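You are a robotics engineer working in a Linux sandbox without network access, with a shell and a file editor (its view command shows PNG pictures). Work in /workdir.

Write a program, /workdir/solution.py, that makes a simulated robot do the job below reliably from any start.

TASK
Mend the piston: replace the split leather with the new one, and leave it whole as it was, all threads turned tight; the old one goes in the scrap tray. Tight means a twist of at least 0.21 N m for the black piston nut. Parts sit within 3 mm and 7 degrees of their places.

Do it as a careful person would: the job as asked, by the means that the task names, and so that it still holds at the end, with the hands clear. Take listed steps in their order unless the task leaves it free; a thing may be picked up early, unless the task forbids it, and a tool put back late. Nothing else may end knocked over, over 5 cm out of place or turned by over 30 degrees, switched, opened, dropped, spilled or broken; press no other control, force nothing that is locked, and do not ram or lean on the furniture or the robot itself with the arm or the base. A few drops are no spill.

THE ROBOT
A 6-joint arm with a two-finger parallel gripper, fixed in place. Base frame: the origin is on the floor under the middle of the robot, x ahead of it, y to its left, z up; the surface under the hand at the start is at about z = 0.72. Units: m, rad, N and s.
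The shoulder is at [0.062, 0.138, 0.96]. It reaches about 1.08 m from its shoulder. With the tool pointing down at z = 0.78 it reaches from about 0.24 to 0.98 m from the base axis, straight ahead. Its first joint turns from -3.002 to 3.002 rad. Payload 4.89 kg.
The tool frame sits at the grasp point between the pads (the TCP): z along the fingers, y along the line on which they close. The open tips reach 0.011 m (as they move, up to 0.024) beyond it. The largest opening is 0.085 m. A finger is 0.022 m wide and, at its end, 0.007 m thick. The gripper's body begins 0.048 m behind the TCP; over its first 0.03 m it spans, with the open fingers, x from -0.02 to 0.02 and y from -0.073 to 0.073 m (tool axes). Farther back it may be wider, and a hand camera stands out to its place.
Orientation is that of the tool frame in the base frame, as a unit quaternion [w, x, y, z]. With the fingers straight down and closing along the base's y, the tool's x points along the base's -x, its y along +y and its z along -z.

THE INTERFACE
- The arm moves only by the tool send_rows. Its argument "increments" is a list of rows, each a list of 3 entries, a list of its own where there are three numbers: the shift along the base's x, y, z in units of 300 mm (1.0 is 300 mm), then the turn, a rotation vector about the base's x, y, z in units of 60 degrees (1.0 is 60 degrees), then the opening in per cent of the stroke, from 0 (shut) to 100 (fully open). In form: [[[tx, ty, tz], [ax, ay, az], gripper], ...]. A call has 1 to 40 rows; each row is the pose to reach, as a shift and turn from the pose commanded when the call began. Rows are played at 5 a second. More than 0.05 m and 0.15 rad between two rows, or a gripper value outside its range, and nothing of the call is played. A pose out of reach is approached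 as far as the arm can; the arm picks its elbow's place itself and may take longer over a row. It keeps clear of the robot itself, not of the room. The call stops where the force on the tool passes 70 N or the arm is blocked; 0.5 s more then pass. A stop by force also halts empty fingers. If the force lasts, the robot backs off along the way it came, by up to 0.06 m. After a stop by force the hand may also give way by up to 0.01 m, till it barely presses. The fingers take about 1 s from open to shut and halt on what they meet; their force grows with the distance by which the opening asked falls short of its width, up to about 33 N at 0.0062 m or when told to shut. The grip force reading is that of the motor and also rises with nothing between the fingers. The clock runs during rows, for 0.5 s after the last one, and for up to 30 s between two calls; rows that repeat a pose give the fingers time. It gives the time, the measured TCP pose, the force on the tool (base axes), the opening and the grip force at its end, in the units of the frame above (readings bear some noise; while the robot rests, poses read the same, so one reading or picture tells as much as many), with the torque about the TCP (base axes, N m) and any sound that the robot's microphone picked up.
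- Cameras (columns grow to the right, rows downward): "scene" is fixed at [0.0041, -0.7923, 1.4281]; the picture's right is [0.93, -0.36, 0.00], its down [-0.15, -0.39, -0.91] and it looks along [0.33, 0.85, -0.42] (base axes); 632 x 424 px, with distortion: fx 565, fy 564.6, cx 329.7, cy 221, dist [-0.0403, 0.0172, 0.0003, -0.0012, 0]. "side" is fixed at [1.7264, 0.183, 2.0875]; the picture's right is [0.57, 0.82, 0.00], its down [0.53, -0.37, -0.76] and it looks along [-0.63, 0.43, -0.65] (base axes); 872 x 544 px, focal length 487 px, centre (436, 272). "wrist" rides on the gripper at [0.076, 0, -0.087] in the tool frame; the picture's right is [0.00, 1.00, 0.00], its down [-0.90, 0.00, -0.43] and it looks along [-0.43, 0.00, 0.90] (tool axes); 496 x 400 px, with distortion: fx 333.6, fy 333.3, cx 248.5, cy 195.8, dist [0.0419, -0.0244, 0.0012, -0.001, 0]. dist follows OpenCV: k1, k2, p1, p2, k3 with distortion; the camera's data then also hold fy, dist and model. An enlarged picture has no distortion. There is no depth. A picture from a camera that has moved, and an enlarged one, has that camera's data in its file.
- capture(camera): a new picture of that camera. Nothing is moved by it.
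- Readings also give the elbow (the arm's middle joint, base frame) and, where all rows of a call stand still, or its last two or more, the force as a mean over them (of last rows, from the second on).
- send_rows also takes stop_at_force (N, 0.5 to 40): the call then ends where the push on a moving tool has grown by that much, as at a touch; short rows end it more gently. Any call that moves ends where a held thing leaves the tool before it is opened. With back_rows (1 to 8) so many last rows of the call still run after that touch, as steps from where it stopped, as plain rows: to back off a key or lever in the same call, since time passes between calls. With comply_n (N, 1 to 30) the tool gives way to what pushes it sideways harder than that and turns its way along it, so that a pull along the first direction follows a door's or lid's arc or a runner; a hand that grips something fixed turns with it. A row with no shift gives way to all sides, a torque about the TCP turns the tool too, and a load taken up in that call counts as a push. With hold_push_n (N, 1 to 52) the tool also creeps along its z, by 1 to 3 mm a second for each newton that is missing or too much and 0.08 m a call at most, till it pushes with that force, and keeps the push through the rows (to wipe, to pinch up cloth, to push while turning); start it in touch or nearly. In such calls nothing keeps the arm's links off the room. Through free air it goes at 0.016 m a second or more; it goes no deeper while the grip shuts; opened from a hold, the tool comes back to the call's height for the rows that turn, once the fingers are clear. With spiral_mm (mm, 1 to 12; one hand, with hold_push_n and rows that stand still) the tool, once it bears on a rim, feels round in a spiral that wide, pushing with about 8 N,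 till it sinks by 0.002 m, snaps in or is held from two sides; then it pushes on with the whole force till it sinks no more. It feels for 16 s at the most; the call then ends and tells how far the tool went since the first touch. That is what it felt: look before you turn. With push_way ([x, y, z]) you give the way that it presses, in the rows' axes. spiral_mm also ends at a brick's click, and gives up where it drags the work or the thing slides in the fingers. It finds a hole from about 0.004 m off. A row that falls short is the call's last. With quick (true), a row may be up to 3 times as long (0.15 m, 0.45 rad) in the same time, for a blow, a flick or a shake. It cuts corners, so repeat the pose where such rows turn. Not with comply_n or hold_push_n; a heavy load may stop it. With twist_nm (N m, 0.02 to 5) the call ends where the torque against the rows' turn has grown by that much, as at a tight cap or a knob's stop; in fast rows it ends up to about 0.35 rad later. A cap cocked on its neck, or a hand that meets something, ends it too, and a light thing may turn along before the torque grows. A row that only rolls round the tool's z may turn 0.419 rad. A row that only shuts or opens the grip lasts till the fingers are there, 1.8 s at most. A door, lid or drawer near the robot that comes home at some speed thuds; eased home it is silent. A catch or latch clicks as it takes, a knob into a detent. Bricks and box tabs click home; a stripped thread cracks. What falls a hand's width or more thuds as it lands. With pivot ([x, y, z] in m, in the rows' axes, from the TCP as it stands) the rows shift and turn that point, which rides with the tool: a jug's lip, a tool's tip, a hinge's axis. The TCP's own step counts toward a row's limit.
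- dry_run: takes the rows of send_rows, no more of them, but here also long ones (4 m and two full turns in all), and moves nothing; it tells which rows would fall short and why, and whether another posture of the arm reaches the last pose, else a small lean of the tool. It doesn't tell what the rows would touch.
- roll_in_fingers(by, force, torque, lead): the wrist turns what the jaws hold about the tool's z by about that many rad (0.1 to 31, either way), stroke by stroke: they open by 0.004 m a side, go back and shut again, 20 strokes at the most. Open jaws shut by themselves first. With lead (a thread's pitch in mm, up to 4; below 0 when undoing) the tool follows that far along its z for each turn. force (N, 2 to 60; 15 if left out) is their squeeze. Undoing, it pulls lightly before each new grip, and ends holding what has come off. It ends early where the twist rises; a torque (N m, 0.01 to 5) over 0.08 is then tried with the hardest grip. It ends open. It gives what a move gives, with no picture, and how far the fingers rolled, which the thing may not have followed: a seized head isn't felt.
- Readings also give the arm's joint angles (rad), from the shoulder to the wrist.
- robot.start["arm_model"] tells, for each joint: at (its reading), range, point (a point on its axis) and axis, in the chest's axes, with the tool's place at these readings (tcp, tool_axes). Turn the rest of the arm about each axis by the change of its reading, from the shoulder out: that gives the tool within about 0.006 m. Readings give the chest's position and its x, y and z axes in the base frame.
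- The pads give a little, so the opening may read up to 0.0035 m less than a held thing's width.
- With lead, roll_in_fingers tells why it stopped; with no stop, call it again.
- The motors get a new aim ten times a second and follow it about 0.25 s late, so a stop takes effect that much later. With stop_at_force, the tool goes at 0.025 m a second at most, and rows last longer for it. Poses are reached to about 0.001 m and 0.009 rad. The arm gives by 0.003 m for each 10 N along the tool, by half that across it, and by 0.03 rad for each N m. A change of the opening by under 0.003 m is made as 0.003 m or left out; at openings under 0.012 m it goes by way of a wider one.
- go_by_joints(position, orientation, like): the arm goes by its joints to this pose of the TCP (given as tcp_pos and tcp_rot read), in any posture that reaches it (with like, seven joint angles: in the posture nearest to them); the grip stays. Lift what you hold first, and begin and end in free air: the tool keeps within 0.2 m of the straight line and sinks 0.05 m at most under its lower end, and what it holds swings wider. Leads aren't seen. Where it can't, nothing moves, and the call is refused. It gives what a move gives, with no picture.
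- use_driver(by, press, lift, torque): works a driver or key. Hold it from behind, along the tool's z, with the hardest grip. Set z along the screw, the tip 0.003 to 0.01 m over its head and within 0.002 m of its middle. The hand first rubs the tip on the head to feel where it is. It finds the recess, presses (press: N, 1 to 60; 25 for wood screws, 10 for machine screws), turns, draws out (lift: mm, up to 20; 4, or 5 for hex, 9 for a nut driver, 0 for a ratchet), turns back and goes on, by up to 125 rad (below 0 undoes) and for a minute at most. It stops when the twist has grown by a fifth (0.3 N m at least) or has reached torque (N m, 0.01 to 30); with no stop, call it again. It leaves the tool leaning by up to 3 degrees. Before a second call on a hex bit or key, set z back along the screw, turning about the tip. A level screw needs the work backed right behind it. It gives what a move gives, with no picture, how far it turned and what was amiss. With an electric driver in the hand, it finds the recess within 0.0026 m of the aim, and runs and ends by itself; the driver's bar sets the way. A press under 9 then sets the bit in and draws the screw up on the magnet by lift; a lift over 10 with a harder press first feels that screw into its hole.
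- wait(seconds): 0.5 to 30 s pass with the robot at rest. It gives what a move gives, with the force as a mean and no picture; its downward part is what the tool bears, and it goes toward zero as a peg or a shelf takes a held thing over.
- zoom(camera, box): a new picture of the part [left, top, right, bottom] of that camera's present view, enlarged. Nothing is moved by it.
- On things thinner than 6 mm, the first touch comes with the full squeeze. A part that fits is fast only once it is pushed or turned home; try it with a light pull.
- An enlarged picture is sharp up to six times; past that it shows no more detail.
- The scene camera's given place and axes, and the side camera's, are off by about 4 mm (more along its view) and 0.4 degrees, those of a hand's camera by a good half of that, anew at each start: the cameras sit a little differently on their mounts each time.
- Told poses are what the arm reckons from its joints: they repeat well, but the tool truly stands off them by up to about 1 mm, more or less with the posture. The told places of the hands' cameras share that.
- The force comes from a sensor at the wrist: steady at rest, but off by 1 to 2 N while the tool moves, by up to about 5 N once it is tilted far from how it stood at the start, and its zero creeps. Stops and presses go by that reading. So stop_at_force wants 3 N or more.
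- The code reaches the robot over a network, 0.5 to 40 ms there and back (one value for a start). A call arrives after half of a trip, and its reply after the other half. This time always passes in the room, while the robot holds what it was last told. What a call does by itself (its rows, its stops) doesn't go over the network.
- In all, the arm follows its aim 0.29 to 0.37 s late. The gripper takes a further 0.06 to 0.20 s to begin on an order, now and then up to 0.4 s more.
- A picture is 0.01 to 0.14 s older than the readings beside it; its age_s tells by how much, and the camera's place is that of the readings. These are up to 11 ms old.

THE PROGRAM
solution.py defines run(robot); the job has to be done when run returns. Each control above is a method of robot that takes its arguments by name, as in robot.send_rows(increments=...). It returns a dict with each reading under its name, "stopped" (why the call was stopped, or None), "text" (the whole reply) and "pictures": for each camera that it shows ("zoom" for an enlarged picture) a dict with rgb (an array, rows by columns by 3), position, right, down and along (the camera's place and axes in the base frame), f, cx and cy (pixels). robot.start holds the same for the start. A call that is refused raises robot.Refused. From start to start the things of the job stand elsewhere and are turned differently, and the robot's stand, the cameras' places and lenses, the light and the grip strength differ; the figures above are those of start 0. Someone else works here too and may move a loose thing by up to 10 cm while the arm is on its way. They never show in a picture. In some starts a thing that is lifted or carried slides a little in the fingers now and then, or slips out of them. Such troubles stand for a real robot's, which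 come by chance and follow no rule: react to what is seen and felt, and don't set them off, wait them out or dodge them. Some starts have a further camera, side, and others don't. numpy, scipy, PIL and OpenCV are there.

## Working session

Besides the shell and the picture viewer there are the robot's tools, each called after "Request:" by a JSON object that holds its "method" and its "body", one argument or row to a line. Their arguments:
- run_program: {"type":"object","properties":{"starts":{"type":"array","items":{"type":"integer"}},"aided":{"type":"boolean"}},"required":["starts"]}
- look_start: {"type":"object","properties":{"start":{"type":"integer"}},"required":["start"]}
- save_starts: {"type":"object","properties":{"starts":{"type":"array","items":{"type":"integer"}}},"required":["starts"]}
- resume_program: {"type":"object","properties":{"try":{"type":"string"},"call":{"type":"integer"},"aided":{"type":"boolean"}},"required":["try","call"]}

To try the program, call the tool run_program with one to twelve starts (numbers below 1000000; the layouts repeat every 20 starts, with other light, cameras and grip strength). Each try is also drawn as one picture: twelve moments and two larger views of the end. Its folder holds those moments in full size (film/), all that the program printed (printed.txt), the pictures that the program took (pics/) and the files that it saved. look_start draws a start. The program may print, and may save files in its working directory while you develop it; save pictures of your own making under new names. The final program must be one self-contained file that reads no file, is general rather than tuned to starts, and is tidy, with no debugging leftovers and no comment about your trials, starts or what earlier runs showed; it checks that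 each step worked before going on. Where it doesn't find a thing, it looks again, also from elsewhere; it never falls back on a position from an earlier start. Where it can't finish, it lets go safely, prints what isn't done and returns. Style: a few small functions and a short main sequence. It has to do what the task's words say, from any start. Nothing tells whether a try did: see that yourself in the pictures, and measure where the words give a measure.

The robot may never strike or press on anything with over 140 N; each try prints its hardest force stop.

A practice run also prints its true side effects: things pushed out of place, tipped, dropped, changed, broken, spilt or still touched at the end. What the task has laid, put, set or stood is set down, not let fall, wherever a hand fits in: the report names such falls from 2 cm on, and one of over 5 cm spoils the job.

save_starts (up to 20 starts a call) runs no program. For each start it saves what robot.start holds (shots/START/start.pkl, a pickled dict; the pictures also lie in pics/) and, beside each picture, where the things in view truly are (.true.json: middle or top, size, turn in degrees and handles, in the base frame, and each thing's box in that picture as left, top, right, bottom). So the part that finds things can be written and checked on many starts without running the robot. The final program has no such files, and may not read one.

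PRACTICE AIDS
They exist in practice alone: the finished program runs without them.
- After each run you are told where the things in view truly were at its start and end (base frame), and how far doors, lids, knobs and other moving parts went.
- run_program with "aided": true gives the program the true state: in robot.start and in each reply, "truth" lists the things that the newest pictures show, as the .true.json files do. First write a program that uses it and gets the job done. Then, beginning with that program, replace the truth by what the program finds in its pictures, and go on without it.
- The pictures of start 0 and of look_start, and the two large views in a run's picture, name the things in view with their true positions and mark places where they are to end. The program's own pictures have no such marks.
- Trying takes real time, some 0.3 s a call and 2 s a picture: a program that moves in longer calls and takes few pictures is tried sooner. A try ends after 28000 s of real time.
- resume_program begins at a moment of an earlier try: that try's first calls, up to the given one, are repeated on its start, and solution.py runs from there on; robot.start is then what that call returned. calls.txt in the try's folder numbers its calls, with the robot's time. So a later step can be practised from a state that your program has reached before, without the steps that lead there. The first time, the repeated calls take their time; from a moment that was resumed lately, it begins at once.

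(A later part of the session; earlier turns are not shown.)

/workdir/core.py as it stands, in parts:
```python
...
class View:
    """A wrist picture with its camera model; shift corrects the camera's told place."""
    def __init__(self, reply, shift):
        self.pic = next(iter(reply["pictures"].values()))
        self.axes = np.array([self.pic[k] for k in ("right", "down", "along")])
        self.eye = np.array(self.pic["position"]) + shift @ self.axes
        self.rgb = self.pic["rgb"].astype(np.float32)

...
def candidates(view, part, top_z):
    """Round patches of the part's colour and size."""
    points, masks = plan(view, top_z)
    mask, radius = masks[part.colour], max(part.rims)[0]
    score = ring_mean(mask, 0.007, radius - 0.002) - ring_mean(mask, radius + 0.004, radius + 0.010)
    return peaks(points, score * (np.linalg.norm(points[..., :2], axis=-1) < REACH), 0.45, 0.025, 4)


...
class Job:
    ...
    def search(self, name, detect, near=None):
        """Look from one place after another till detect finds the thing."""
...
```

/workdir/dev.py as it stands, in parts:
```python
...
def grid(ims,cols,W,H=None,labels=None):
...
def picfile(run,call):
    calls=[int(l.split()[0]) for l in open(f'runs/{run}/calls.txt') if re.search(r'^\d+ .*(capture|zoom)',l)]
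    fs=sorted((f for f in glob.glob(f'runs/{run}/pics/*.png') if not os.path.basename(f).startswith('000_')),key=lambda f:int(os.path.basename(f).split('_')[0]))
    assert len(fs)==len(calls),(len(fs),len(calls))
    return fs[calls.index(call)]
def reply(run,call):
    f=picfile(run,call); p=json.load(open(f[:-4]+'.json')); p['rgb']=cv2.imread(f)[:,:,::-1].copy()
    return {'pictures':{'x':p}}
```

Request:
{"method": "run_program", "body": {
  "starts": [1228,1229,1230,1231,1232,1233,1234,1235,5036,5037,5038,5039]
}}

```text
start 1228: the program ran to its end; ended at 678 s after 255 calls; force stops 0; side effects: none; picture: runs/039_start1228/film.png
truly, at the start (base frame, m): new leather middle [0.665, 0.236, 0.726], turned -94.0 degrees; brass spreader middle [0.63, 0.32, 0.748], turned -90.0 degrees; red valve disc middle [0.63, 0.32, 0.763], turned -90.0 degrees; black piston nut middle [0.63, 0.32, 0.775], turned -90.0 degrees; split leather middle [0.63, 0.32, 0.741], turned -90.0 degrees; scrap top [0.526, 0.063, 0.724], turned -70.0 degrees; bee house leaflet middle [0.701, -0.23, 0.853], turned 90.0 degrees; scrap tray middle [0.526, 0.063, 0.731], turned -70.0 degrees; long wall middle [0.915, -0.068, 0.771], turned -180.0 degrees; short wall middle [0.915, -0.096, 0.771], turned -180.0 degrees; short wall middle [0.915, -0.04, 0.771], turned -180.0 degrees; wire guard middle [0.915, -0.012, 0.771], turned -180.0 degrees; short wall middle [0.915, 0.016, 0.771], turned -180.0 degrees
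truly, at the end (base frame, m): new leather middle [0.631, 0.32, 0.741], turned -46.0 degrees; brass spreader middle [0.631, 0.32, 0.748], turned -91.0 degrees; red valve disc middle [0.63, 0.32, 0.763], turned -90.0 degrees; black piston nut middle [0.63, 0.32, 0.775], turned 24.0 degrees; split leather middle [0.526, 0.063, 0.73], turned -68.0 degrees; scrap top [0.526, 0.063, 0.724], turned -70.0 degrees; scrap tray middle [0.526, 0.063, 0.731], turned -70.0 degrees; bee house leaflet middle [0.701, -0.23, 0.853], turned 90.0 degrees
The piston is mended and the split leather is in the scrap tray.

start 1229: the program ran to its end; ended at 709 s after 271 calls; force stops 0; side effects: none; picture: runs/039_start1229/film.png
truly, at the start (base frame, m): new leather middle [0.711, 0.285, 0.726], turned -75.0 degrees; brass spreader middle [0.83, 0.32, 0.748], turned -90.0 degrees; red valve disc middle [0.83, 0.32, 0.763], turned -90.0 degrees; black piston nut middle [0.83, 0.32, 0.775], turned -90.0 degrees; split leather middle [0.83, 0.32, 0.741], turned -90.0 degrees; scrap top [0.678, 0.086, 0.724], turned -73.0 degrees; scrap tray middle [0.678, 0.086, 0.731], turned -73.0 degrees
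truly, at the end (base frame, m): new leather middle [0.831, 0.32, 0.741], turned -75.0 degrees; brass spreader middle [0.83, 0.32, 0.748], turned -94.0 degrees; red valve disc middle [0.829, 0.32, 0.763], turned -90.0 degrees; black piston nut middle [0.83, 0.32, 0.775], turned 4.0 degrees; split leather middle [0.678, 0.086, 0.73], turned -72.0 degrees; scrap top [0.678, 0.086, 0.724], turned -73.0 degrees; scrap tray middle [0.678, 0.086, 0.731], turned -73.0 degrees
The piston is mended and the split leather is in the scrap tray.

start 1230: the program ran to its end; ended at 809 s after 309 calls; force stops 0; side effects: none; picture: runs/039_start1230/film.png
truly, at the start (base frame, m): new leather middle [0.761, 0.097, 0.726], turned -167.0 degrees; brass spreader middle [0.68, 0.37, 0.748], turned -90.0 degrees; red valve disc middle [0.68, 0.37, 0.763], turned -90.0 degrees; black piston nut middle [0.68, 0.37, 0.775], turned -90.0 degrees; split leather middle [0.68, 0.37, 0.741], turned -90.0 degrees; scrap top [0.519, 0.045, 0.724], turned -85.0 degrees; bee house leaflet middle [0.751, -0.18, 0.853], turned 90.0 degrees; scrap tray middle [0.519, 0.045, 0.731], turned -85.0 degrees
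truly, at the end (base frame, m): new leather middle [0.68, 0.37, 0.741], turned -165.0 degrees; brass spreader middle [0.68, 0.37, 0.748], turned -90.0 degrees; red valve disc middle [0.68, 0.37, 0.763], turned -89.0 degrees; black piston nut middle [0.68, 0.37, 0.775], turned 10.0 degrees; split leather middle [0.518, 0.047, 0.73], turned -91.0 degrees; scrap top [0.519, 0.045, 0.724], turned -85.0 degrees; scrap tray middle [0.519, 0.045, 0.731], turned -85.0 degrees; bee house leaflet middle [0.751, -0.18, 0.853], turned 90.0 degrees
The piston is mended and the split leather is in the scrap tray.

start 1231: the program ran to its end; ended at 728 s after 271 calls; force stops 0; side effects: none; picture: runs/039_start1231/film.png
truly, at the start (base frame, m): new leather middle [0.86, 0.076, 0.726], turned 105.0 degrees; brass spreader middle [0.78, 0.32, 0.748], turned -90.0 degrees; red valve disc middle [0.78, 0.32, 0.763], turned -90.0 degrees; black piston nut middle [0.78, 0.32, 0.775], turned -90.0 degrees; split leather middle [0.78, 0.32, 0.741], turned -90.0 degrees; scrap top [0.581, 0.065, 0.724], turned -75.0 degrees
truly, at the end (base frame, m): new leather middle [0.78, 0.319, 0.741], turned 105.0 degrees; brass spreader middle [0.781, 0.32, 0.748], turned -91.0 degrees; red valve disc middle [0.78, 0.32, 0.763], turned -112.0 degrees; black piston nut middle [0.78, 0.32, 0.775], turned 20.0 degrees; split leather middle [0.58, 0.065, 0.73], turned -76.0 degrees; scrap top [0.581, 0.065, 0.724], turned -75.0 degrees; scrap tray middle [0.581, 0.065, 0.731], turned -75.0 degrees
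The piston is mended and the split leather is in the scrap tray.

start 1232: the program ran to its end; ended at 687 s after 254 calls; force stops 0; side effects: none; picture: runs/039_start1232/film.png
truly, at the start (base frame, m): new leather middle [0.716, 0.404, 0.726], turned 46.0 degrees; brass spreader middle [0.63, 0.37, 0.748], turned -90.0 degrees; red valve disc middle [0.63, 0.37, 0.763], turned -90.0 degrees; black piston nut middle [0.63, 0.37, 0.775], turned -90.0 degrees; split leather middle [0.63, 0.37, 0.741], turned -90.0 degrees; scrap top [0.459, 0.071, 0.724], turned -109.0 degrees; bee house leaflet middle [0.701, -0.18, 0.853], turned 90.0 degrees; short wall middle [0.915, -0.046, 0.771], turned 180.0 degrees
truly, at the end (base frame, m): new leather middle [0.631, 0.37, 0.741], turned 44.0 degrees; brass spreader middle [0.631, 0.37, 0.748], turned -90.0 degrees; red valve disc middle [0.631, 0.37, 0.763], turned -111.0 degrees; black piston nut middle [0.63, 0.37, 0.775], turned 12.0 degrees; split leather middle [0.458, 0.07, 0.73], turned -108.0 degrees; scrap top [0.459, 0.071, 0.724], turned -109.0 degrees; scrap tray middle [0.459, 0.071, 0.731], turned -109.0 degrees; bee house leaflet middle [0.701, -0.18, 0.853], turned 90.0 degrees
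The piston is mended and the split leather is in the scrap tray.

start 1233: the program ran to its end; ended at 704 s after 257 calls; force stops 0; side effects: none; picture: runs/039_start1233/film.png
truly, at the start (base frame, m): new leather middle [0.592, 0.191, 0.726], turned -23.0 degrees; brass spreader middle [0.73, 0.27, 0.748], turned -90.0 degrees; red valve disc middle [0.73, 0.27, 0.763], turned -90.0 degrees; black piston nut middle [0.73, 0.27, 0.775], turned -90.0 degrees; split leather middle [0.73, 0.27, 0.741], turned -90.0 degrees; scrap top [0.6, -0.109, 0.724], turned -109.0 degrees; scrap tray middle [0.6, -0.109, 0.731], turned -109.0 degrees
truly, at the end (base frame, m): new leather middle [0.73, 0.27, 0.741], turned -22.0 degrees; brass spreader middle [0.73, 0.27, 0.748], turned -60.0 degrees; red valve disc middle [0.73, 0.27, 0.763], turned -90.0 degrees; black piston nut middle [0.73, 0.27, 0.775], turned 7.0 degrees; split leather middle [0.6, -0.109, 0.73], turned -107.0 degrees; scrap top [0.6, -0.109, 0.724], turned -109.0 degrees; scrap tray middle [0.6, -0.109, 0.731], turned -109.0 degrees; bee house leaflet middle [0.801, -0.28, 0.853], turned 90.0 degrees
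The piston is mended and the split leather is in the scrap tray.

start 1234: the program ran to its end; ended at 738 s after 271 calls; force stops 0; side effects: none; picture: runs/039_start1234/film.png
truly, at the start (base frame, m): new leather middle [0.859, 0.158, 0.726], turned -48.0 degrees; brass spreader middle [0.78, 0.32, 0.748], turned -90.0 degrees; red valve disc middle [0.78, 0.32, 0.763], turned -90.0 degrees; black piston nut middle [0.78, 0.32, 0.775], turned -90.0 degrees; split leather middle [0.78, 0.32, 0.741], turned -90.0 degrees; scrap top [0.654, -0.017, 0.724], turned -122.0 degrees; scrap tray middle [0.654, -0.017, 0.731], turned -122.0 degrees; bee house leaflet middle [0.851, -0.23, 0.853], turned 90.0 degrees
truly, at the end (base frame, m): new leather middle [0.781, 0.32, 0.741], turned -47.0 degrees; brass spreader middle [0.78, 0.32, 0.748], turned -91.0 degrees; red valve disc middle [0.78, 0.32, 0.763], turned -113.0 degrees; black piston nut middle [0.78, 0.32, 0.775], turned 21.0 degrees; split leather middle [0.653, -0.017, 0.73], turned -121.0 degrees; scrap top [0.654, -0.017, 0.724], turned -122.0 degrees; scrap tray middle [0.654, -0.017, 0.731], turned -122.0 degrees; bee house leaflet middle [0.851, -0.23, 0.853], turned 90.0 degrees
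The piston is mended and the split leather is in the scrap tray.

start 1235: the program ran to its end; ended at 739 s after 278 calls; force stops 0; side effects: none; picture: runs/039_start1235/film.png
truly, at the start (base frame, m): new leather middle [0.734, 0.162, 0.726], turned -130.0 degrees; brass spreader middle [0.68, 0.37, 0.748], turned -90.0 degrees; red valve disc middle [0.68, 0.37, 0.763], turned -90.0 degrees; black piston nut middle [0.68, 0.37, 0.775], turned -90.0 degrees; split leather middle [0.68, 0.37, 0.741], turned -90.0 degrees; scrap top [0.569, 0.123, 0.724], turned -121.0 degrees; scrap tray middle [0.569, 0.123, 0.731], turned -121.0 degrees
truly, at the end (base frame, m): new leather middle [0.68, 0.37, 0.741], turned -92.0 degrees; brass spreader middle [0.681, 0.37, 0.748], turned -90.0 degrees; red valve disc middle [0.68, 0.37, 0.763], turned -101.0 degrees; black piston nut middle [0.68, 0.37, 0.775], turned 17.0 degrees; split leather middle [0.566, 0.132, 0.73], turned -136.0 degrees; scrap top [0.568, 0.121, 0.724], turned -121.0 degrees; scrap tray middle [0.568, 0.121, 0.731], turned -121.0 degrees; bee house leaflet middle [0.751, -0.18, 0.853], turned 90.0 degrees
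The piston is mended and the split leather is in the scrap tray.

start 5036: the program ran to its end; ended at 700 s after 254 calls; force stops 0; side effects: none; picture: runs/039_start5036/film.png
truly, at the start (base frame, m): new leather middle [0.73, 0.006, 0.726], turned 98.0 degrees; brass spreader middle [0.73, 0.22, 0.748], turned -90.0 degrees; red valve disc middle [0.73, 0.22, 0.763], turned -90.0 degrees; black piston nut middle [0.73, 0.22, 0.775], turned -90.0 degrees; split leather middle [0.73, 0.22, 0.741], turned -90.0 degrees; scrap top [0.548, -0.153, 0.724], turned -117.0 degrees
truly, at the end (base frame, m): new leather middle [0.73, 0.22, 0.741], turned 98.0 degrees; brass spreader middle [0.73, 0.22, 0.748], turned -91.0 degrees; red valve disc middle [0.731, 0.22, 0.763], turned -101.0 degrees; black piston nut middle [0.73, 0.22, 0.775], turned -4.0 degrees; split leather middle [0.547, -0.152, 0.73], turned -116.0 degrees; scrap top [0.548, -0.153, 0.724], turned -117.0 degrees; scrap tray middle [0.548, -0.153, 0.731], turned -117.0 degrees; bee house leaflet middle [0.801, -0.33, 0.853], turned 90.0 degrees
The piston is mended and the split leather is in the scrap tray.

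start 5037: the program ran to its end; ended at 661 s after 248 calls; force stops 0; side effects: none; picture: runs/039_start5037/film.png
truly, at the start (base frame, m): new leather middle [0.826, 0.36, 0.726], turned -35.0 degrees; brass spreader middle [0.73, 0.32, 0.748], turned -90.0 degrees; red valve disc middle [0.73, 0.32, 0.763], turned -90.0 degrees; black piston nut middle [0.73, 0.32, 0.775], turned -90.0 degrees; split leather middle [0.73, 0.32, 0.741], turned -90.0 degrees; scrap top [0.737, 0.095, 0.724], turned -124.0 degrees; scrap tray middle [0.737, 0.095, 0.731], turned -124.0 degrees
truly, at the end (base frame, m): new leather middle [0.73, 0.32, 0.741], turned -35.0 degrees; brass spreader middle [0.731, 0.32, 0.748], turned -90.0 degrees; red valve disc middle [0.73, 0.32, 0.763], turned -90.0 degrees; black piston nut middle [0.73, 0.32, 0.775], turned 17.0 degrees; split leather middle [0.738, 0.092, 0.73], turned -122.0 degrees; scrap top [0.737, 0.095, 0.724], turned -124.0 degrees; scrap tray middle [0.737, 0.095, 0.731], turned -124.0 degrees; short wall middle [1.015, 0.016, 0.771], turned -180.0 degrees; wire guard middle [1.015, -0.012, 0.771], turned -180.0 degrees; bee house leaflet middle [0.801, -0.23, 0.853], turned 90.0 degrees; short wall middle [1.015, -0.04, 0.771], turned -180.0 degrees; long wall middle [1.015, -0.068, 0.771], turned -180.0 degrees; short wall middle [1.015, -0.096, 0.771], turned -180.0 degrees
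The piston is mended and the split leather is in the scrap tray.

start 5038: the program ran to its end; ended at 721 s after 271 calls; force stops 0; side effects: none; picture: runs/039_start5038/film.png
truly, at the start (base frame, m): new leather middle [0.838, 0.046, 0.726], turned 75.0 degrees; brass spreader middle [0.73, 0.27, 0.748], turned -90.0 degrees; red valve disc middle [0.73, 0.27, 0.763], turned -90.0 degrees; black piston nut middle [0.73, 0.27, 0.775], turned -90.0 degrees; split leather middle [0.73, 0.27, 0.741], turned -90.0 degrees; scrap top [0.55, -0.093, 0.724], turned -56.0 degrees; scrap tray middle [0.55, -0.093, 0.731], turned -56.0 degrees; bee house leaflet middle [0.801, -0.28, 0.853], turned 90.0 degrees
truly, at the end (base frame, m): new leather middle [0.73, 0.27, 0.741], turned 75.0 degrees; brass spreader middle [0.731, 0.27, 0.748], turned -91.0 degrees; red valve disc middle [0.73, 0.27, 0.763], turned -90.0 degrees; black piston nut middle [0.73, 0.27, 0.775], turned -1.0 degrees; split leather middle [0.55, -0.093, 0.73], turned -56.0 degrees; scrap top [0.55, -0.093, 0.724], turned -56.0 degrees; scrap tray middle [0.55, -0.093, 0.731], turned -56.0 degrees; bee house leaflet middle [0.801, -0.28, 0.853], turned 90.0 degrees
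The piston is mended and the split leather is in the scrap tray.

start 5039: the program ran to its end; ended at 676 s after 250 calls; force stops 0; side effects: none; picture: runs/039_start5039/film.png
truly, at the start (base frame, m): new leather middle [0.707, 0.168, 0.726], turned -54.0 degrees; brass spreader middle [0.78, 0.27, 0.748], turned -90.0 degrees; red valve disc middle [0.78, 0.27, 0.763], turned -90.0 degrees; black piston nut middle [0.78, 0.27, 0.775], turned -90.0 degrees; split leather middle [0.78, 0.27, 0.741], turned -90.0 degrees; scrap top [0.644, -0.021, 0.724], turned -111.0 degrees; scrap tray middle [0.644, -0.021, 0.731], turned -111.0 degrees
truly, at the end (base frame, m): new leather middle [0.78, 0.269, 0.741], turned -54.0 degrees; brass spreader middle [0.781, 0.27, 0.748], turned -90.0 degrees; red valve disc middle [0.78, 0.27, 0.763], turned -90.0 degrees; black piston nut middle [0.78, 0.27, 0.775], turned -3.0 degrees; split leather middle [0.645, -0.021, 0.73], turned -112.0 degrees; scrap top [0.644, -0.021, 0.724], turned -111.0 degrees; scrap tray middle [0.644, -0.021, 0.731], turned -111.0 degrees; bee house leaflet middle [0.851, -0.28, 0.853], turned 90.0 degrees
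The piston is mended and the split leather is in the scrap tray.
```

```bash
cd /workdir && cat > caps.py <<'E'
import sys,re; from dev import *
run=sys.argv[1]; lo=int(sys.argv[2]); hi=int(sys.argv[3])
cs=[int(l.split()[0]) for l in open(f'runs/{run}/calls.txt') if re.search(r'^\d+ .*capture',l)]
cs=[c for c in cs if lo<=c<=hi]
grid([reply(run,c)['pictures']['x']['rgb'] for c in cs],8,170,138,[str(c) for c in cs])
E
python caps.py 038_start1217 40 400
```

```text
(no output)
```

View /tmp/m.png

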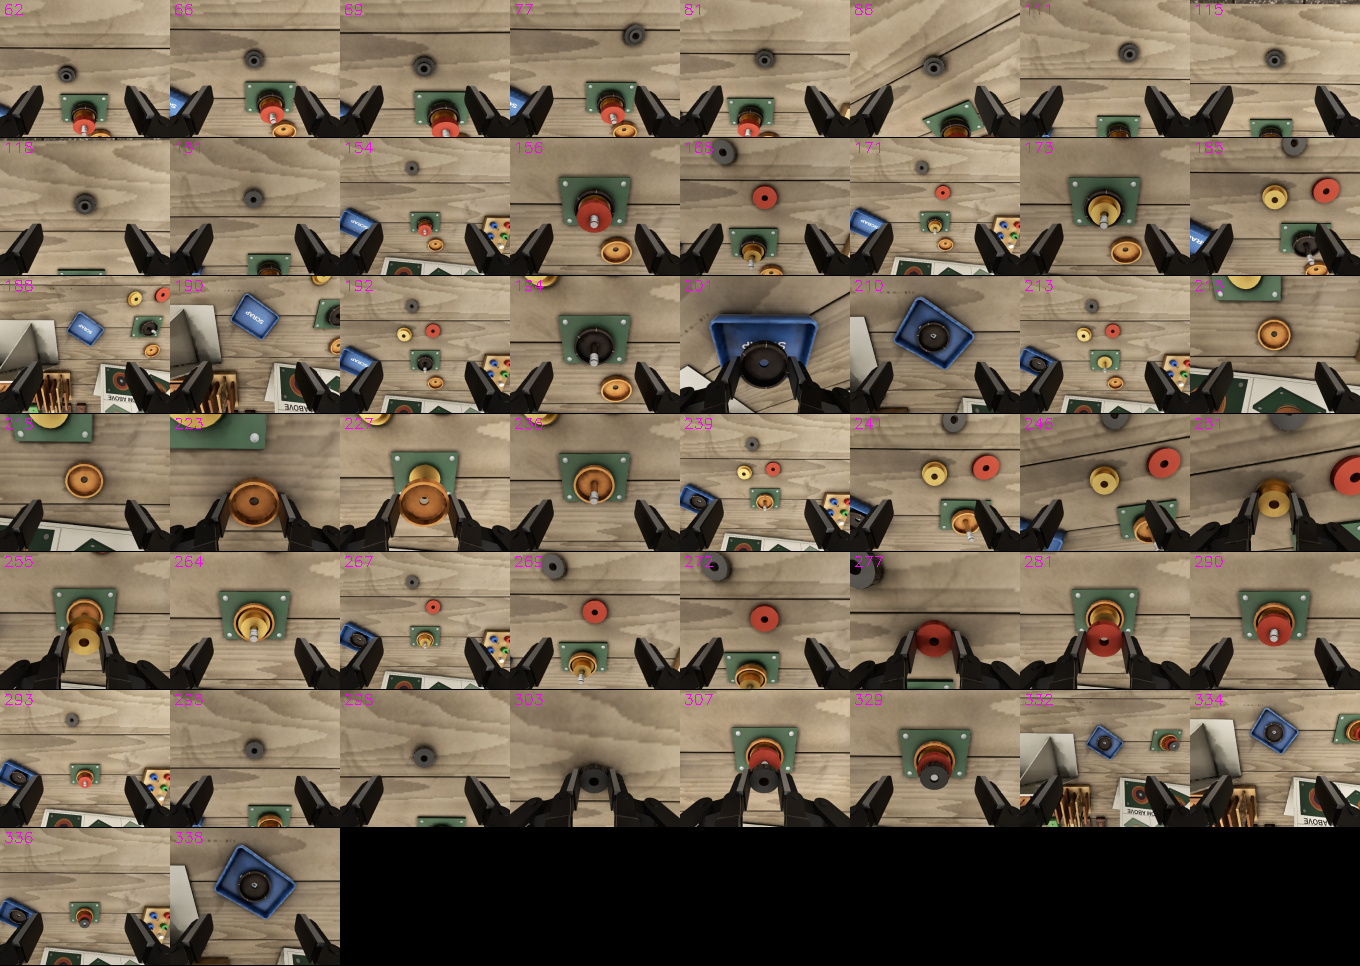

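```bash
cd /workdir && for d in runs/038_* runs/039_*; do echo -n "${d#runs/}:$(grep -c capture $d/calls.txt)/$(grep -c roll_in $d/calls.txt) "; done; echo; python caps.py 039_start1230 40 400; cp /tmp/m.png /tmp/a.png; python caps.py 039_start1235 40 400; cp /tmp/m.png /tmp/b.png;  python caps.py 038_start1222 40 400; cp /tmp/m.png /tmp/c.png
```

```text
038_start1216:53/7 038_start1217:61/7 038_start1218:55/7 038_start1219:57/7 038_start1220:52/7 038_start1221:52/8 038_start1222:57/7 038_start1223:54/7 038_start1224:52/7 038_start1225:53/7 038_start1226:52/7 038_start1227:53/7 039_start1228:52/7 039_start1229:55/7 039_start1230:57/7 039_start1231:54/7 039_start1232:53/7 039_start1233:53/7 039_start1234:54/7 039_start1235:54/7 039_start5036:53/7 039_start5037:52/7 039_start5038:55/7 039_start5039:52/7 
```

View /tmp/a.png

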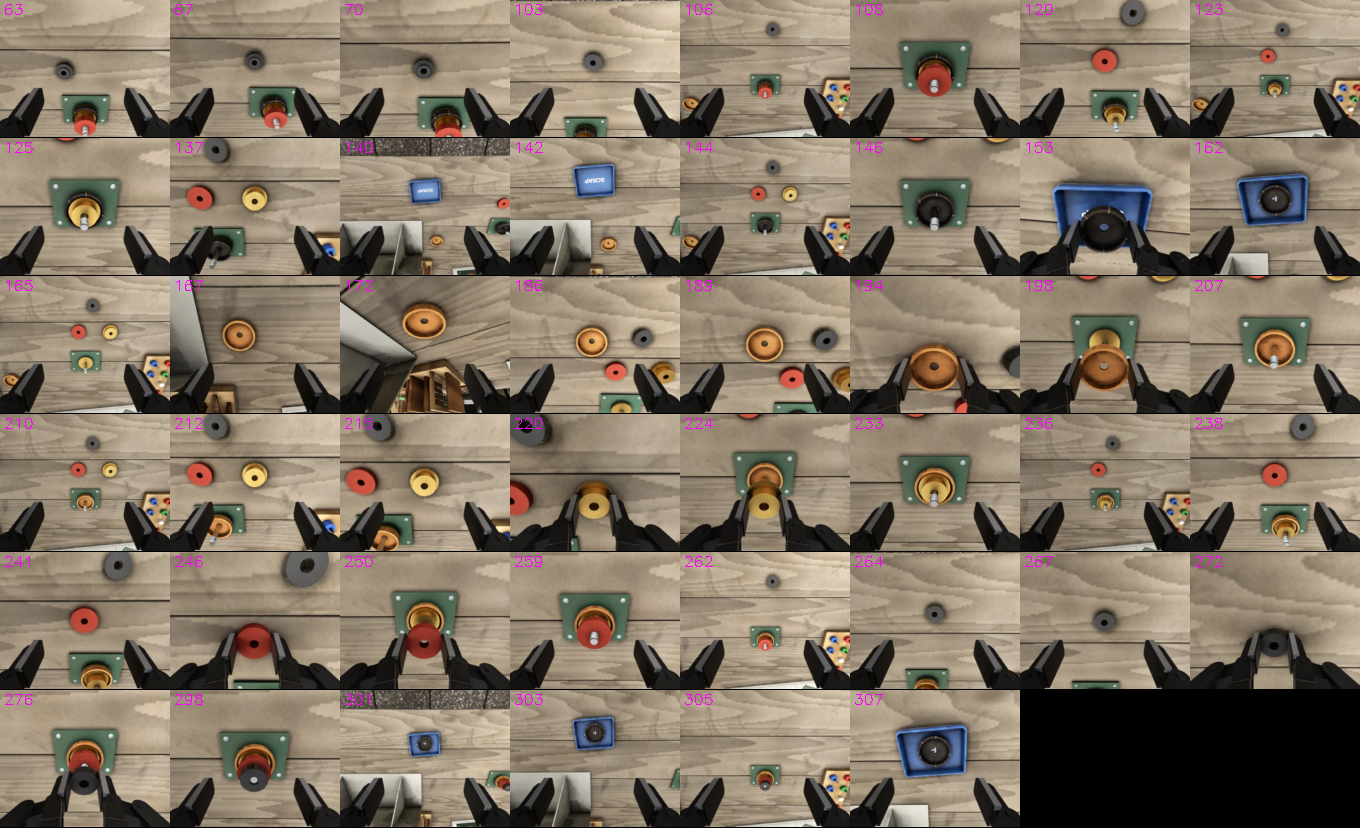

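View /tmp/b.png

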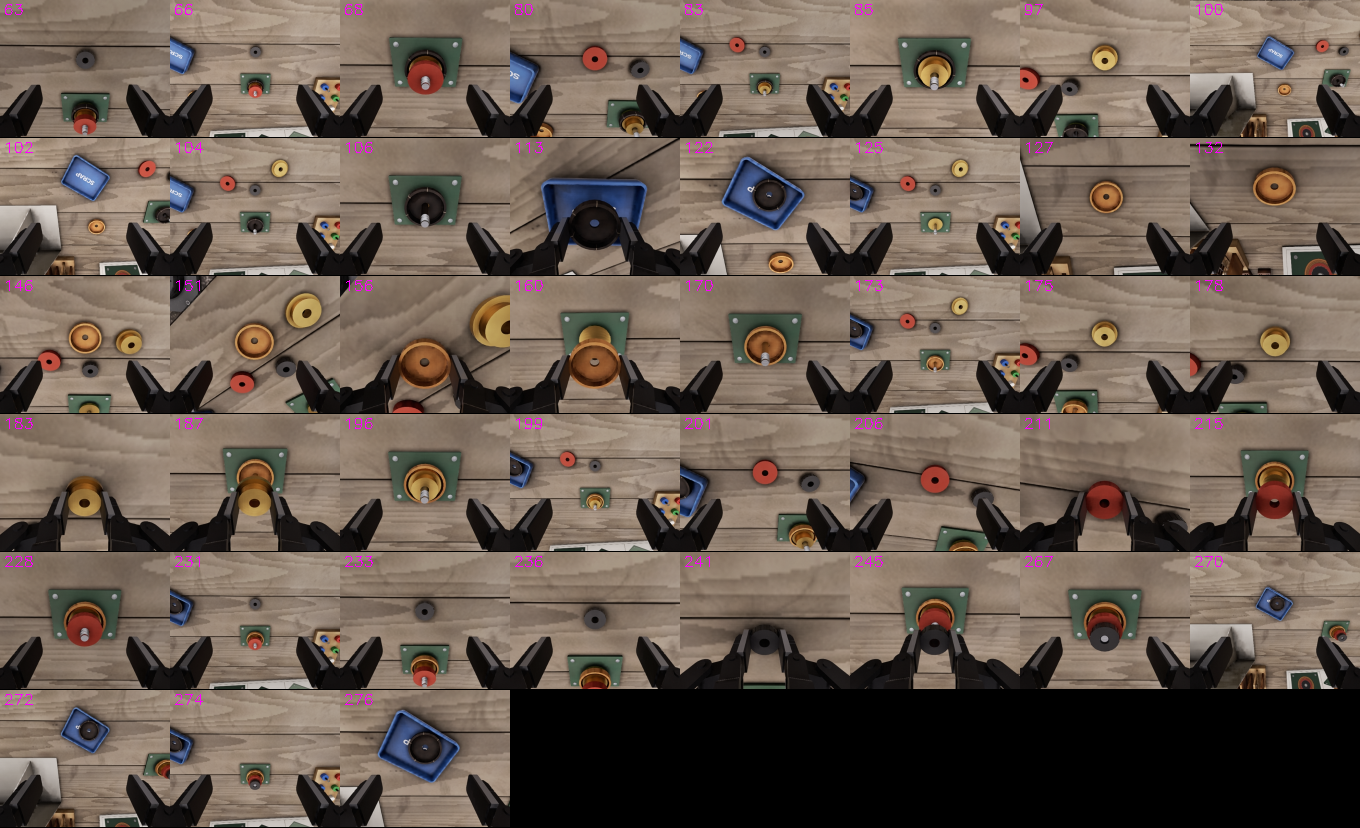

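View /tmp/c.png

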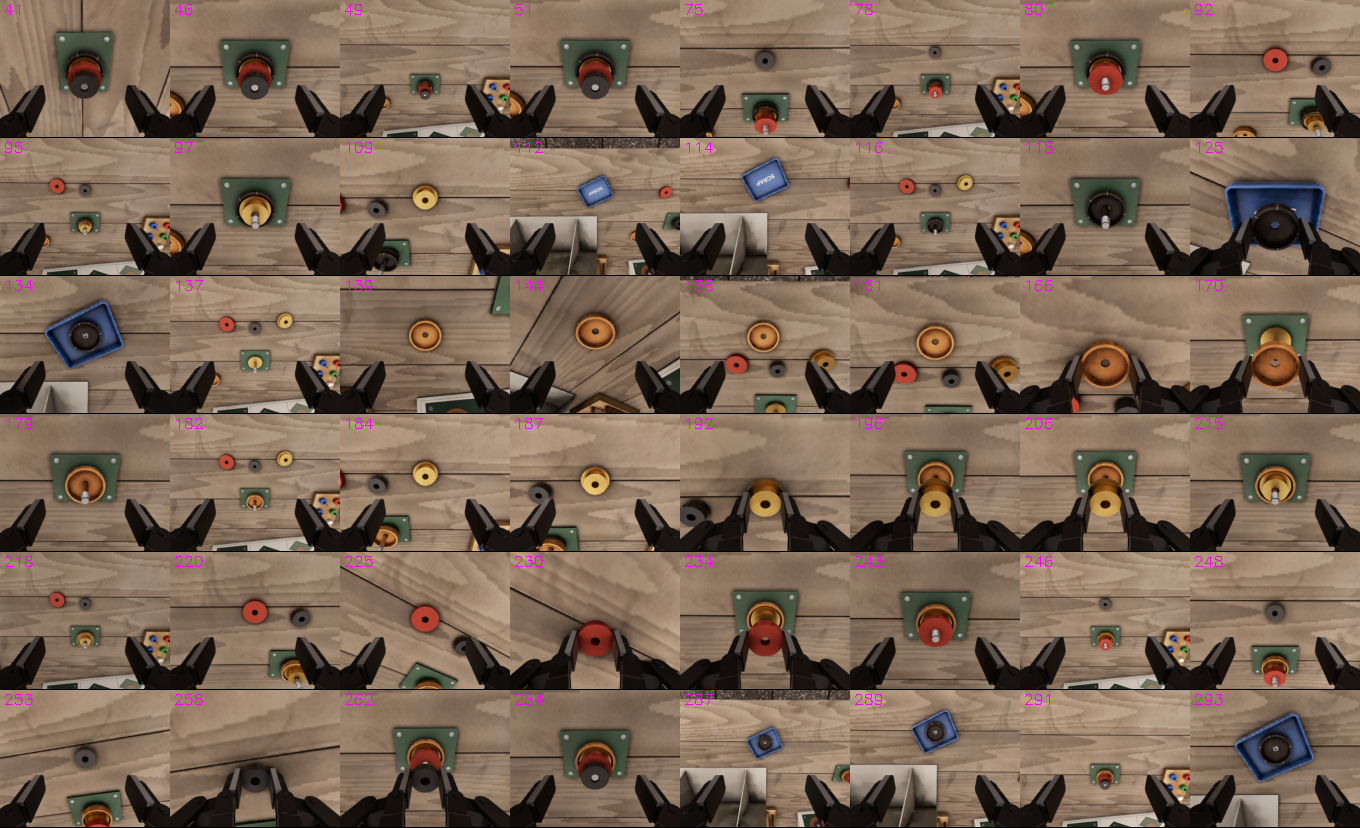

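```bash
cd /workdir && for r in 038_start1217 039_start1230 039_start1235 039_start1228; do echo $r; awk '$1>=49 && $1<=64 {printf "%s:%s(%.1f) ", $1, substr($4,1,4), $2-p} {p=$2} END{print ""}' runs/$r/calls.txt; done; python - <<'E'
from dev import *
import core as C
for run,c in (('038_start1217',62),('039_start1230',63),('039_start1235',63)):
    v=C.View(reply(run,c),np.zeros(3)); print(run,'hand xy',(v.eye[:2]+[0.076,0]).round(3),'nut',[g[:2].round(3) for g in C.candidates(v,C.NUT,0.735)][:1])
E
grep -h -B1 "left the tool" runs/01[5-8]_*/log.txt | grep "left the tool" | sed -e 's/^ *//' -e 's/lean=.*op=/op=/' | cut -c1-200 | head -12
```

```text
038_start1217
49:wait(1.1) 50:send(3.1) 51:send(3.1) 52:roll(54.3) 53:wait(1.0) 54:send(1.1) 55:send(2.1) 56:wait(1.1) 57:send(1.9) 58:send(1.5) 59:send(1.3) 60:send(4.3) 61:send(1.3) 62:capt(0.0) 63:zoom(0.1) 64:zoom(1.7) 
039_start1230
49:wait(1.0) 50:send(3.1) 51:send(3.1) 52:roll(40.4) 53:wait(1.0) 54:send(1.1) 55:send(2.1) 56:send(1.9) 57:wait(1.0) 58:send(2.0) 59:send(1.7) 60:send(1.3) 61:send(4.3) 62:send(1.3) 63:capt(0.0) 64:zoom(0.0) 
039_start1235
49:wait(1.1) 50:send(3.1) 51:send(3.1) 52:roll(40.3) 53:wait(1.0) 54:send(1.1) 55:send(2.1) 56:send(3.1) 57:wait(1.0) 58:send(1.9) 59:send(2.0) 60:send(1.3) 61:send(4.3) 62:send(2.0) 63:capt(0.0) 64:zoom(0.0) 
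039_start1228
49:wait(1.1) 50:send(3.0) 51:send(3.0) 52:roll(38.2) 53:wait(1.0) 54:send(1.1) 55:send(2.0) 56:send(3.1) 57:wait(1.0) 58:send(1.8) 59:send(1.8) 60:send(1.3) 61:send(4.2) 62:send(1.2) 63:capt(0.1) 64:zoom(0.0) 
038_start1217 hand xy [0.609 0.32 ] nut [array([0.635, 0.287])]
039_start1230 hand xy [0.559 0.368] nut [array([0.577, 0.332])]
039_start1235 hand xy [0.561 0.37 ] nut [array([0.558, 0.369])]
#125 send_rows17  t=359 p=[0.6538, 0.1022, 0.7742] yaw=0.41 op=0.0496 gf=0.1 stopped in row 15: the held thing left the tool; the commanded pose is now the measured one
#221 send_rows6  t=454 p=[0.6113, 0.2707, 0.7791] yaw=-0.00 op=0.0199 gf=0.0 stopped in row 6: the held thing left the tool; the commanded pose is now the measured one
```

Request:
{"method": "run_program", "body": {
  "starts": [70000,70001,70002,70003,70004,70005,70006,70007,70008,70009,70010,70011]
}}

```text
start 70000: the program ran to its end; ended at 683 s after 250 calls; force stops 0; side effects: none; picture: runs/040_start70000/film.png
truly, at the start (base frame, m): new leather middle [0.612, 0.242, 0.726], turned 106.0 degrees; brass spreader middle [0.78, 0.37, 0.748], turned -90.0 degrees; red valve disc middle [0.78, 0.37, 0.763], turned -90.0 degrees; black piston nut middle [0.78, 0.37, 0.775], turned -90.0 degrees; split leather middle [0.78, 0.37, 0.741], turned -90.0 degrees; scrap top [0.609, 0.011, 0.724], turned -94.0 degrees; scrap tray middle [0.609, 0.011, 0.731], turned -94.0 degrees
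truly, at the end (base frame, m): new leather middle [0.781, 0.37, 0.741], turned 105.0 degrees; brass spreader middle [0.78, 0.37, 0.748], turned -90.0 degrees; red valve disc middle [0.78, 0.369, 0.763], turned -70.0 degrees; black piston nut middle [0.78, 0.37, 0.775], turned 16.0 degrees; split leather middle [0.607, 0.011, 0.73], turned -96.0 degrees; scrap top [0.609, 0.011, 0.724], turned -94.0 degrees; scrap tray middle [0.609, 0.011, 0.731], turned -94.0 degrees; bee house leaflet middle [0.851, -0.18, 0.853], turned 90.0 degrees
The piston is mended and the split leather is in the scrap tray.

start 70001: the program ran to its end; ended at 695 s after 248 calls; force stops 0; side effects: none; picture: runs/040_start70001/film.png
truly, at the start (base frame, m): new leather middle [0.738, 0.199, 0.726], turned 83.0 degrees; brass spreader middle [0.68, 0.32, 0.748], turned -90.0 degrees; red valve disc middle [0.68, 0.32, 0.763], turned -90.0 degrees; black piston nut middle [0.68, 0.32, 0.775], turned -90.0 degrees; split leather middle [0.68, 0.32, 0.741], turned -90.0 degrees; scrap top [0.472, 0.039, 0.724], turned -88.0 degrees; scrap tray middle [0.472, 0.039, 0.731], turned -88.0 degrees; bee house leaflet middle [0.751, -0.23, 0.853], turned 90.0 degrees
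truly, at the end (base frame, m): new leather middle [0.68, 0.32, 0.741], turned 82.0 degrees; brass spreader middle [0.68, 0.32, 0.748], turned -90.0 degrees; red valve disc middle [0.681, 0.32, 0.763], turned -101.0 degrees; black piston nut middle [0.68, 0.32, 0.775], turned 13.0 degrees; split leather middle [0.47, 0.04, 0.73], turned -87.0 degrees; scrap top [0.472, 0.039, 0.724], turned -88.0 degrees; scrap tray middle [0.472, 0.039, 0.731], turned -88.0 degrees
The piston is mended and the split leather is in the scrap tray.

start 70002: the program ran to its end; ended at 742 s after 313 calls; force stops 0; side effects: none; picture: runs/040_start70002/film.png
truly, at the start (base frame, m): new leather middle [0.857, 0.261, 0.726], turned 11.0 degrees; brass spreader middle [0.78, 0.42, 0.748], turned -90.0 degrees; red valve disc middle [0.78, 0.42, 0.763], turned -90.0 degrees; black piston nut middle [0.78, 0.42, 0.775], turned -90.0 degrees; split leather middle [0.78, 0.42, 0.741], turned -90.0 degrees; scrap top [0.644, 0.074, 0.724], turned -64.0 degrees
truly, at the end (base frame, m): new leather middle [0.781, 0.419, 0.741], turned 11.0 degrees; brass spreader middle [0.781, 0.42, 0.748], turned -90.0 degrees; red valve disc middle [0.78, 0.42, 0.763], turned -111.0 degrees; black piston nut middle [0.78, 0.42, 0.775], turned 12.0 degrees; split leather middle [0.645, 0.073, 0.73], turned -64.0 degrees; scrap top [0.644, 0.074, 0.724], turned -64.0 degrees; scrap tray middle [0.644, 0.074, 0.731], turned -64.0 degrees; bee house leaflet middle [0.851, -0.13, 0.853], turned 90.0 degrees
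The piston is mended and the split leather is in the scrap tray.

start 70003: the program ran to its end; ended at 702 s after 271 calls; force stops 0; side effects: none; picture: runs/040_start70003/film.png
truly, at the start (base frame, m): new leather middle [0.709, 0.223, 0.726], turned 157.0 degrees; brass spreader middle [0.68, 0.37, 0.748], turned -90.0 degrees; red valve disc middle [0.68, 0.37, 0.763], turned -90.0 degrees; black piston nut middle [0.68, 0.37, 0.775], turned -90.0 degrees; split leather middle [0.68, 0.37, 0.741], turned -90.0 degrees; scrap top [0.537, 0.107, 0.724], turned -111.0 degrees
truly, at the end (base frame, m): new leather middle [0.68, 0.37, 0.741], turned 158.0 degrees; brass spreader middle [0.681, 0.37, 0.748], turned -90.0 degrees; red valve disc middle [0.68, 0.37, 0.763], turned -111.0 degrees; black piston nut middle [0.68, 0.37, 0.775], turned 9.0 degrees; split leather middle [0.535, 0.107, 0.73], turned -112.0 degrees; scrap top [0.537, 0.107, 0.724], turned -111.0 degrees; scrap tray middle [0.537, 0.107, 0.731], turned -111.0 degrees; bee house leaflet middle [0.751, -0.18, 0.853], turned 90.0 degrees
The piston is mended and the split leather is in the scrap tray.

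start 70004: the program ran to its end; ended at 681 s after 251 calls; force stops 0; side effects: none; picture: runs/040_start70004/film.png
truly, at the start (base frame, m): new leather middle [0.789, 0.253, 0.726], turned 129.0 degrees; brass spreader middle [0.68, 0.27, 0.748], turned -90.0 degrees; red valve disc middle [0.68, 0.27, 0.763], turned -90.0 degrees; black piston nut middle [0.68, 0.27, 0.775], turned -90.0 degrees; split leather middle [0.68, 0.27, 0.741], turned -90.0 degrees; scrap top [0.708, 0.042, 0.724], turned -123.0 degrees; scrap tray middle [0.708, 0.042, 0.731], turned -123.0 degrees; bee house leaflet middle [0.751, -0.28, 0.853], turned 90.0 degrees
truly, at the end (base frame, m): new leather middle [0.68, 0.269, 0.741], turned 131.0 degrees; brass spreader middle [0.681, 0.27, 0.748], turned -91.0 degrees; red valve disc middle [0.681, 0.27, 0.763], turned -112.0 degrees; black piston nut middle [0.68, 0.27, 0.775], turned -7.0 degrees; split leather middle [0.709, 0.042, 0.73], turned -124.0 degrees; scrap top [0.708, 0.042, 0.724], turned -123.0 degrees; scrap tray middle [0.708, 0.042, 0.731], turned -123.0 degrees; short wall middle [0.965, -0.034, 0.771], turned -180.0 degrees; wire guard middle [0.965, -0.062, 0.771], turned -180.0 degrees; short wall middle [0.965, -0.09, 0.771], turned -180.0 degrees; bee house leaflet middle [0.751, -0.28, 0.853], turned 90.0 degrees; long wall middle [0.965, -0.118, 0.771], turned -180.0 degrees; short wall middle [0.965, -0.146, 0.771], turned -180.0 degrees
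The piston is mended and the split leather is in the scrap tray.

start 70005: the program ran to its end; ended at 705 s after 276 calls; force stops 0; side effects: none; picture: runs/040_start70005/film.png
truly, at the start (base frame, m): new leather middle [0.698, 0.115, 0.726], turned 129.0 degrees; brass spreader middle [0.73, 0.27, 0.748], turned -90.0 degrees; red valve disc middle [0.73, 0.27, 0.763], turned -90.0 degrees; black piston nut middle [0.73, 0.27, 0.775], turned -90.0 degrees; split leather middle [0.73, 0.27, 0.741], turned -90.0 degrees; scrap top [0.586, -0.129, 0.724], turned -74.0 degrees
truly, at the end (base frame, m): new leather middle [0.731, 0.27, 0.741], turned 129.0 degrees; brass spreader middle [0.731, 0.27, 0.748], turned -90.0 degrees; red valve disc middle [0.73, 0.27, 0.763], turned -100.0 degrees; black piston nut middle [0.73, 0.27, 0.775], turned -4.0 degrees; split leather middle [0.586, -0.129, 0.73], turned -103.0 degrees; scrap top [0.586, -0.129, 0.724], turned -74.0 degrees; scrap tray middle [0.586, -0.129, 0.731], turned -74.0 degrees; bee house leaflet middle [0.801, -0.28, 0.853], turned 90.0 degrees
The piston is mended and the split leather is in the scrap tray.

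start 70006: the program ran to its end; ended at 675 s after 254 calls; force stops 0; side effects: none; picture: runs/040_start70006/film.png
truly, at the start (base frame, m): new leather middle [0.715, 0.172, 0.726], turned 47.0 degrees; brass spreader middle [0.73, 0.32, 0.748], turned -90.0 degrees; red valve disc middle [0.73, 0.32, 0.763], turned -90.0 degrees; black piston nut middle [0.73, 0.32, 0.775], turned -90.0 degrees; split leather middle [0.73, 0.32, 0.741], turned -90.0 degrees; scrap top [0.626, -0.057, 0.724], turned -102.0 degrees
truly, at the end (base frame, m): new leather middle [0.731, 0.32, 0.741], turned 45.0 degrees; brass spreader middle [0.73, 0.32, 0.748], turned -91.0 degrees; red valve disc middle [0.73, 0.32, 0.763], turned -111.0 degrees; black piston nut middle [0.73, 0.32, 0.775], turned 25.0 degrees; split leather middle [0.625, -0.056, 0.73], turned -100.0 degrees; scrap top [0.626, -0.057, 0.724], turned -102.0 degrees; scrap tray middle [0.626, -0.057, 0.731], turned -102.0 degrees; bee house leaflet middle [0.801, -0.23, 0.853], turned 90.0 degrees
The piston is mended and the split leather is in the scrap tray.

start 70007: the program ran to its end; ended at 706 s after 255 calls; force stops 0; side effects: none; picture: runs/040_start70007/film.png
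truly, at the start (base frame, m): new leather middle [0.733, 0.052, 0.726], turned -46.0 degrees; red valve disc middle [0.73, 0.22, 0.763], turned -90.0 degrees; black piston nut middle [0.73, 0.22, 0.775], turned -90.0 degrees; split leather middle [0.73, 0.22, 0.741], turned -90.0 degrees; scrap top [0.618, -0.118, 0.724], turned -101.0 degrees; scrap tray middle [0.618, -0.118, 0.731], turned -101.0 degrees; bee house leaflet middle [0.801, -0.33, 0.853], turned 90.0 degrees
truly, at the end (base frame, m): new leather middle [0.731, 0.22, 0.741], turned -45.0 degrees; brass spreader middle [0.731, 0.22, 0.748], turned -90.0 degrees; red valve disc middle [0.73, 0.22, 0.763], turned -120.0 degrees; black piston nut middle [0.73, 0.22, 0.775], turned -5.0 degrees; split leather middle [0.615, -0.117, 0.73], turned -101.0 degrees; scrap top [0.618, -0.118, 0.724], turned -101.0 degrees; scrap tray middle [0.618, -0.118, 0.731], turned -101.0 degrees; bee house leaflet middle [0.801, -0.33, 0.853], turned 90.0 degrees
The piston is mended and the split leather is in the scrap tray.

start 70008: the program ran to its end; ended at 666 s after 254 calls; force stops 0; side effects: none; picture: runs/040_start70008/film.png
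truly, at the start (base frame, m): new leather middle [0.665, 0.235, 0.726], turned -94.0 degrees; brass spreader middle [0.63, 0.32, 0.748], turned -90.0 degrees; red valve disc middle [0.63, 0.32, 0.763], turned -90.0 degrees; black piston nut middle [0.63, 0.32, 0.775], turned -90.0 degrees; split leather middle [0.63, 0.32, 0.741], turned -90.0 degrees; scrap top [0.526, 0.062, 0.724], turned -70.0 degrees; blue dripper middle [0.624, 0.542, 0.743], turned -90.0 degrees; blue dripper middle [0.668, 0.542, 0.743], turned -90.0 degrees; red dripper middle [0.624, 0.588, 0.743], turned -90.0 degrees; red dripper middle [0.712, 0.542, 0.743], turned -90.0 degrees; scrap tray middle [0.526, 0.062, 0.731], turned -70.0 degrees; green dripper middle [0.668, 0.588, 0.743], turned -90.0 degrees; white stopper middle [0.756, 0.542, 0.739], turned -90.0 degrees; white stopper middle [0.712, 0.588, 0.739], turned -90.0 degrees; pump piston leaflet middle [0.909, 0.282, 0.853], turned -89.0 degrees
truly, at the end (base frame, m): new leather middle [0.631, 0.32, 0.741], turned -45.0 degrees; brass spreader middle [0.63, 0.32, 0.748], turned -90.0 degrees; red valve disc middle [0.631, 0.32, 0.763], turned -100.0 degrees; black piston nut middle [0.63, 0.32, 0.775], turned 10.0 degrees; split leather middle [0.524, 0.062, 0.73], turned -68.0 degrees; scrap top [0.526, 0.062, 0.724], turned -70.0 degrees; scrap tray middle [0.526, 0.062, 0.731], turned -70.0 degrees; bee house leaflet middle [0.701, -0.23, 0.853], turned 90.0 degrees
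The piston is mended and the split leather is in the scrap tray.

start 70009: the program ran to its end; ended at 703 s after 254 calls; force stops 0; side effects: none; picture: runs/040_start70009/film.png
truly, at the start (base frame, m): new leather middle [0.711, 0.285, 0.726], turned -75.0 degrees; brass spreader middle [0.83, 0.32, 0.748], turned -90.0 degrees; red valve disc middle [0.83, 0.32, 0.763], turned -90.0 degrees; black piston nut middle [0.83, 0.32, 0.775], turned -90.0 degrees; split leather middle [0.83, 0.32, 0.741], turned -90.0 degrees; scrap top [0.678, 0.086, 0.724], turned -73.0 degrees; scrap tray middle [0.678, 0.086, 0.731], turned -73.0 degrees
truly, at the end (base frame, m): new leather middle [0.83, 0.32, 0.741], turned -75.0 degrees; brass spreader middle [0.831, 0.32, 0.748], turned -130.0 degrees; red valve disc middle [0.83, 0.32, 0.763], turned -90.0 degrees; black piston nut middle [0.83, 0.32, 0.775], turned 4.0 degrees; split leather middle [0.677, 0.087, 0.73], turned -74.0 degrees; scrap top [0.678, 0.086, 0.724], turned -73.0 degrees; scrap tray middle [0.678, 0.086, 0.731], turned -73.0 degrees
The piston is mended and the split leather is in the scrap tray.

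start 70010: the program ran to its end; ended at 754 s after 275 calls; force stops 0; side effects: none; picture: runs/040_start70010/film.png
truly, at the start (base frame, m): new leather middle [0.761, 0.097, 0.726], turned -167.0 degrees; brass spreader middle [0.68, 0.37, 0.748], turned -90.0 degrees; red valve disc middle [0.68, 0.37, 0.763], turned -90.0 degrees; black piston nut middle [0.68, 0.37, 0.775], turned -90.0 degrees; split leather middle [0.68, 0.37, 0.741], turned -90.0 degrees; scrap top [0.519, 0.045, 0.724], turned -85.0 degrees; scrap tray middle [0.519, 0.045, 0.731], turned -85.0 degrees
truly, at the end (base frame, m): new leather middle [0.68, 0.37, 0.741], turned -157.0 degrees; brass spreader middle [0.681, 0.37, 0.748], turned -91.0 degrees; red valve disc middle [0.68, 0.37, 0.763], turned -111.0 degrees; black piston nut middle [0.68, 0.37, 0.775], turned 29.0 degrees; split leather middle [0.518, 0.046, 0.73], turned -85.0 degrees; scrap top [0.519, 0.045, 0.724], turned -85.0 degrees; scrap tray middle [0.519, 0.045, 0.731], turned -85.0 degrees; bee house leaflet middle [0.751, -0.18, 0.853], turned 90.0 degrees
The piston is mended and the split leather is in the scrap tray.

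start 70011: the program ran to its end; ended at 733 s after 271 calls; force stops 0; side effects: none; picture: runs/040_start70011/film.png
truly, at the start (base frame, m): new leather middle [0.86, 0.076, 0.726], turned 105.0 degrees; brass spreader middle [0.78, 0.32, 0.748], turned -90.0 degrees; red valve disc middle [0.78, 0.32, 0.763], turned -90.0 degrees; black piston nut middle [0.78, 0.32, 0.775], turned -90.0 degrees; split leather middle [0.78, 0.32, 0.741], turned -90.0 degrees; scrap top [0.581, 0.065, 0.724], turned -75.0 degrees; scrap tray middle [0.581, 0.065, 0.731], turned -75.0 degrees
truly, at the end (base frame, m): new leather middle [0.78, 0.32, 0.741], turned 105.0 degrees; brass spreader middle [0.781, 0.32, 0.748], turned -90.0 degrees; red valve disc middle [0.78, 0.32, 0.763], turned -90.0 degrees; black piston nut middle [0.78, 0.32, 0.775], turned 26.0 degrees; split leather middle [0.579, 0.064, 0.73], turned -72.0 degrees; scrap top [0.581, 0.065, 0.724], turned -75.0 degrees; scrap tray middle [0.581, 0.065, 0.731], turned -75.0 degrees
The piston is mended and the split leather is in the scrap tray.
```

```bash
cd /workdir && python - <<'E'
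import re; from dev import *
ims=[];lab=[]
for run,lo,hi in (('040_start70002',70,275),('040_start70005',95,150)):
    for l in open(f'runs/{run}/calls.txt'):
        if re.search(r'^\d+ .*capture',l) and lo<=int(l.split()[0])<=hi:
            c=int(l.split()[0]); ims.append(reply(run,c)['pictures']['x']['rgb']); lab.append(f'{run[-1]}:{c}')
grid(ims,9,150,122,lab)
E
cmp solution.py core.py && cmp solution.py runs/040_start70011/solution.py && echo same; grep -nE "open\(|truth|pickle|imwrite|import |print\(" solution.py; wc -l solution.py
```

```text
same
2:from collections import namedtuple
4:import cv2
5:import numpy as np
6:from scipy.spatial.transform import Rotation
828:        print("The piston is mended and the split leather is in the scrap tray.")
831:        print(f"Stopped: {trouble}. Not done: {left or 'the last look into the scrap tray'}.")
832 solution.py
```

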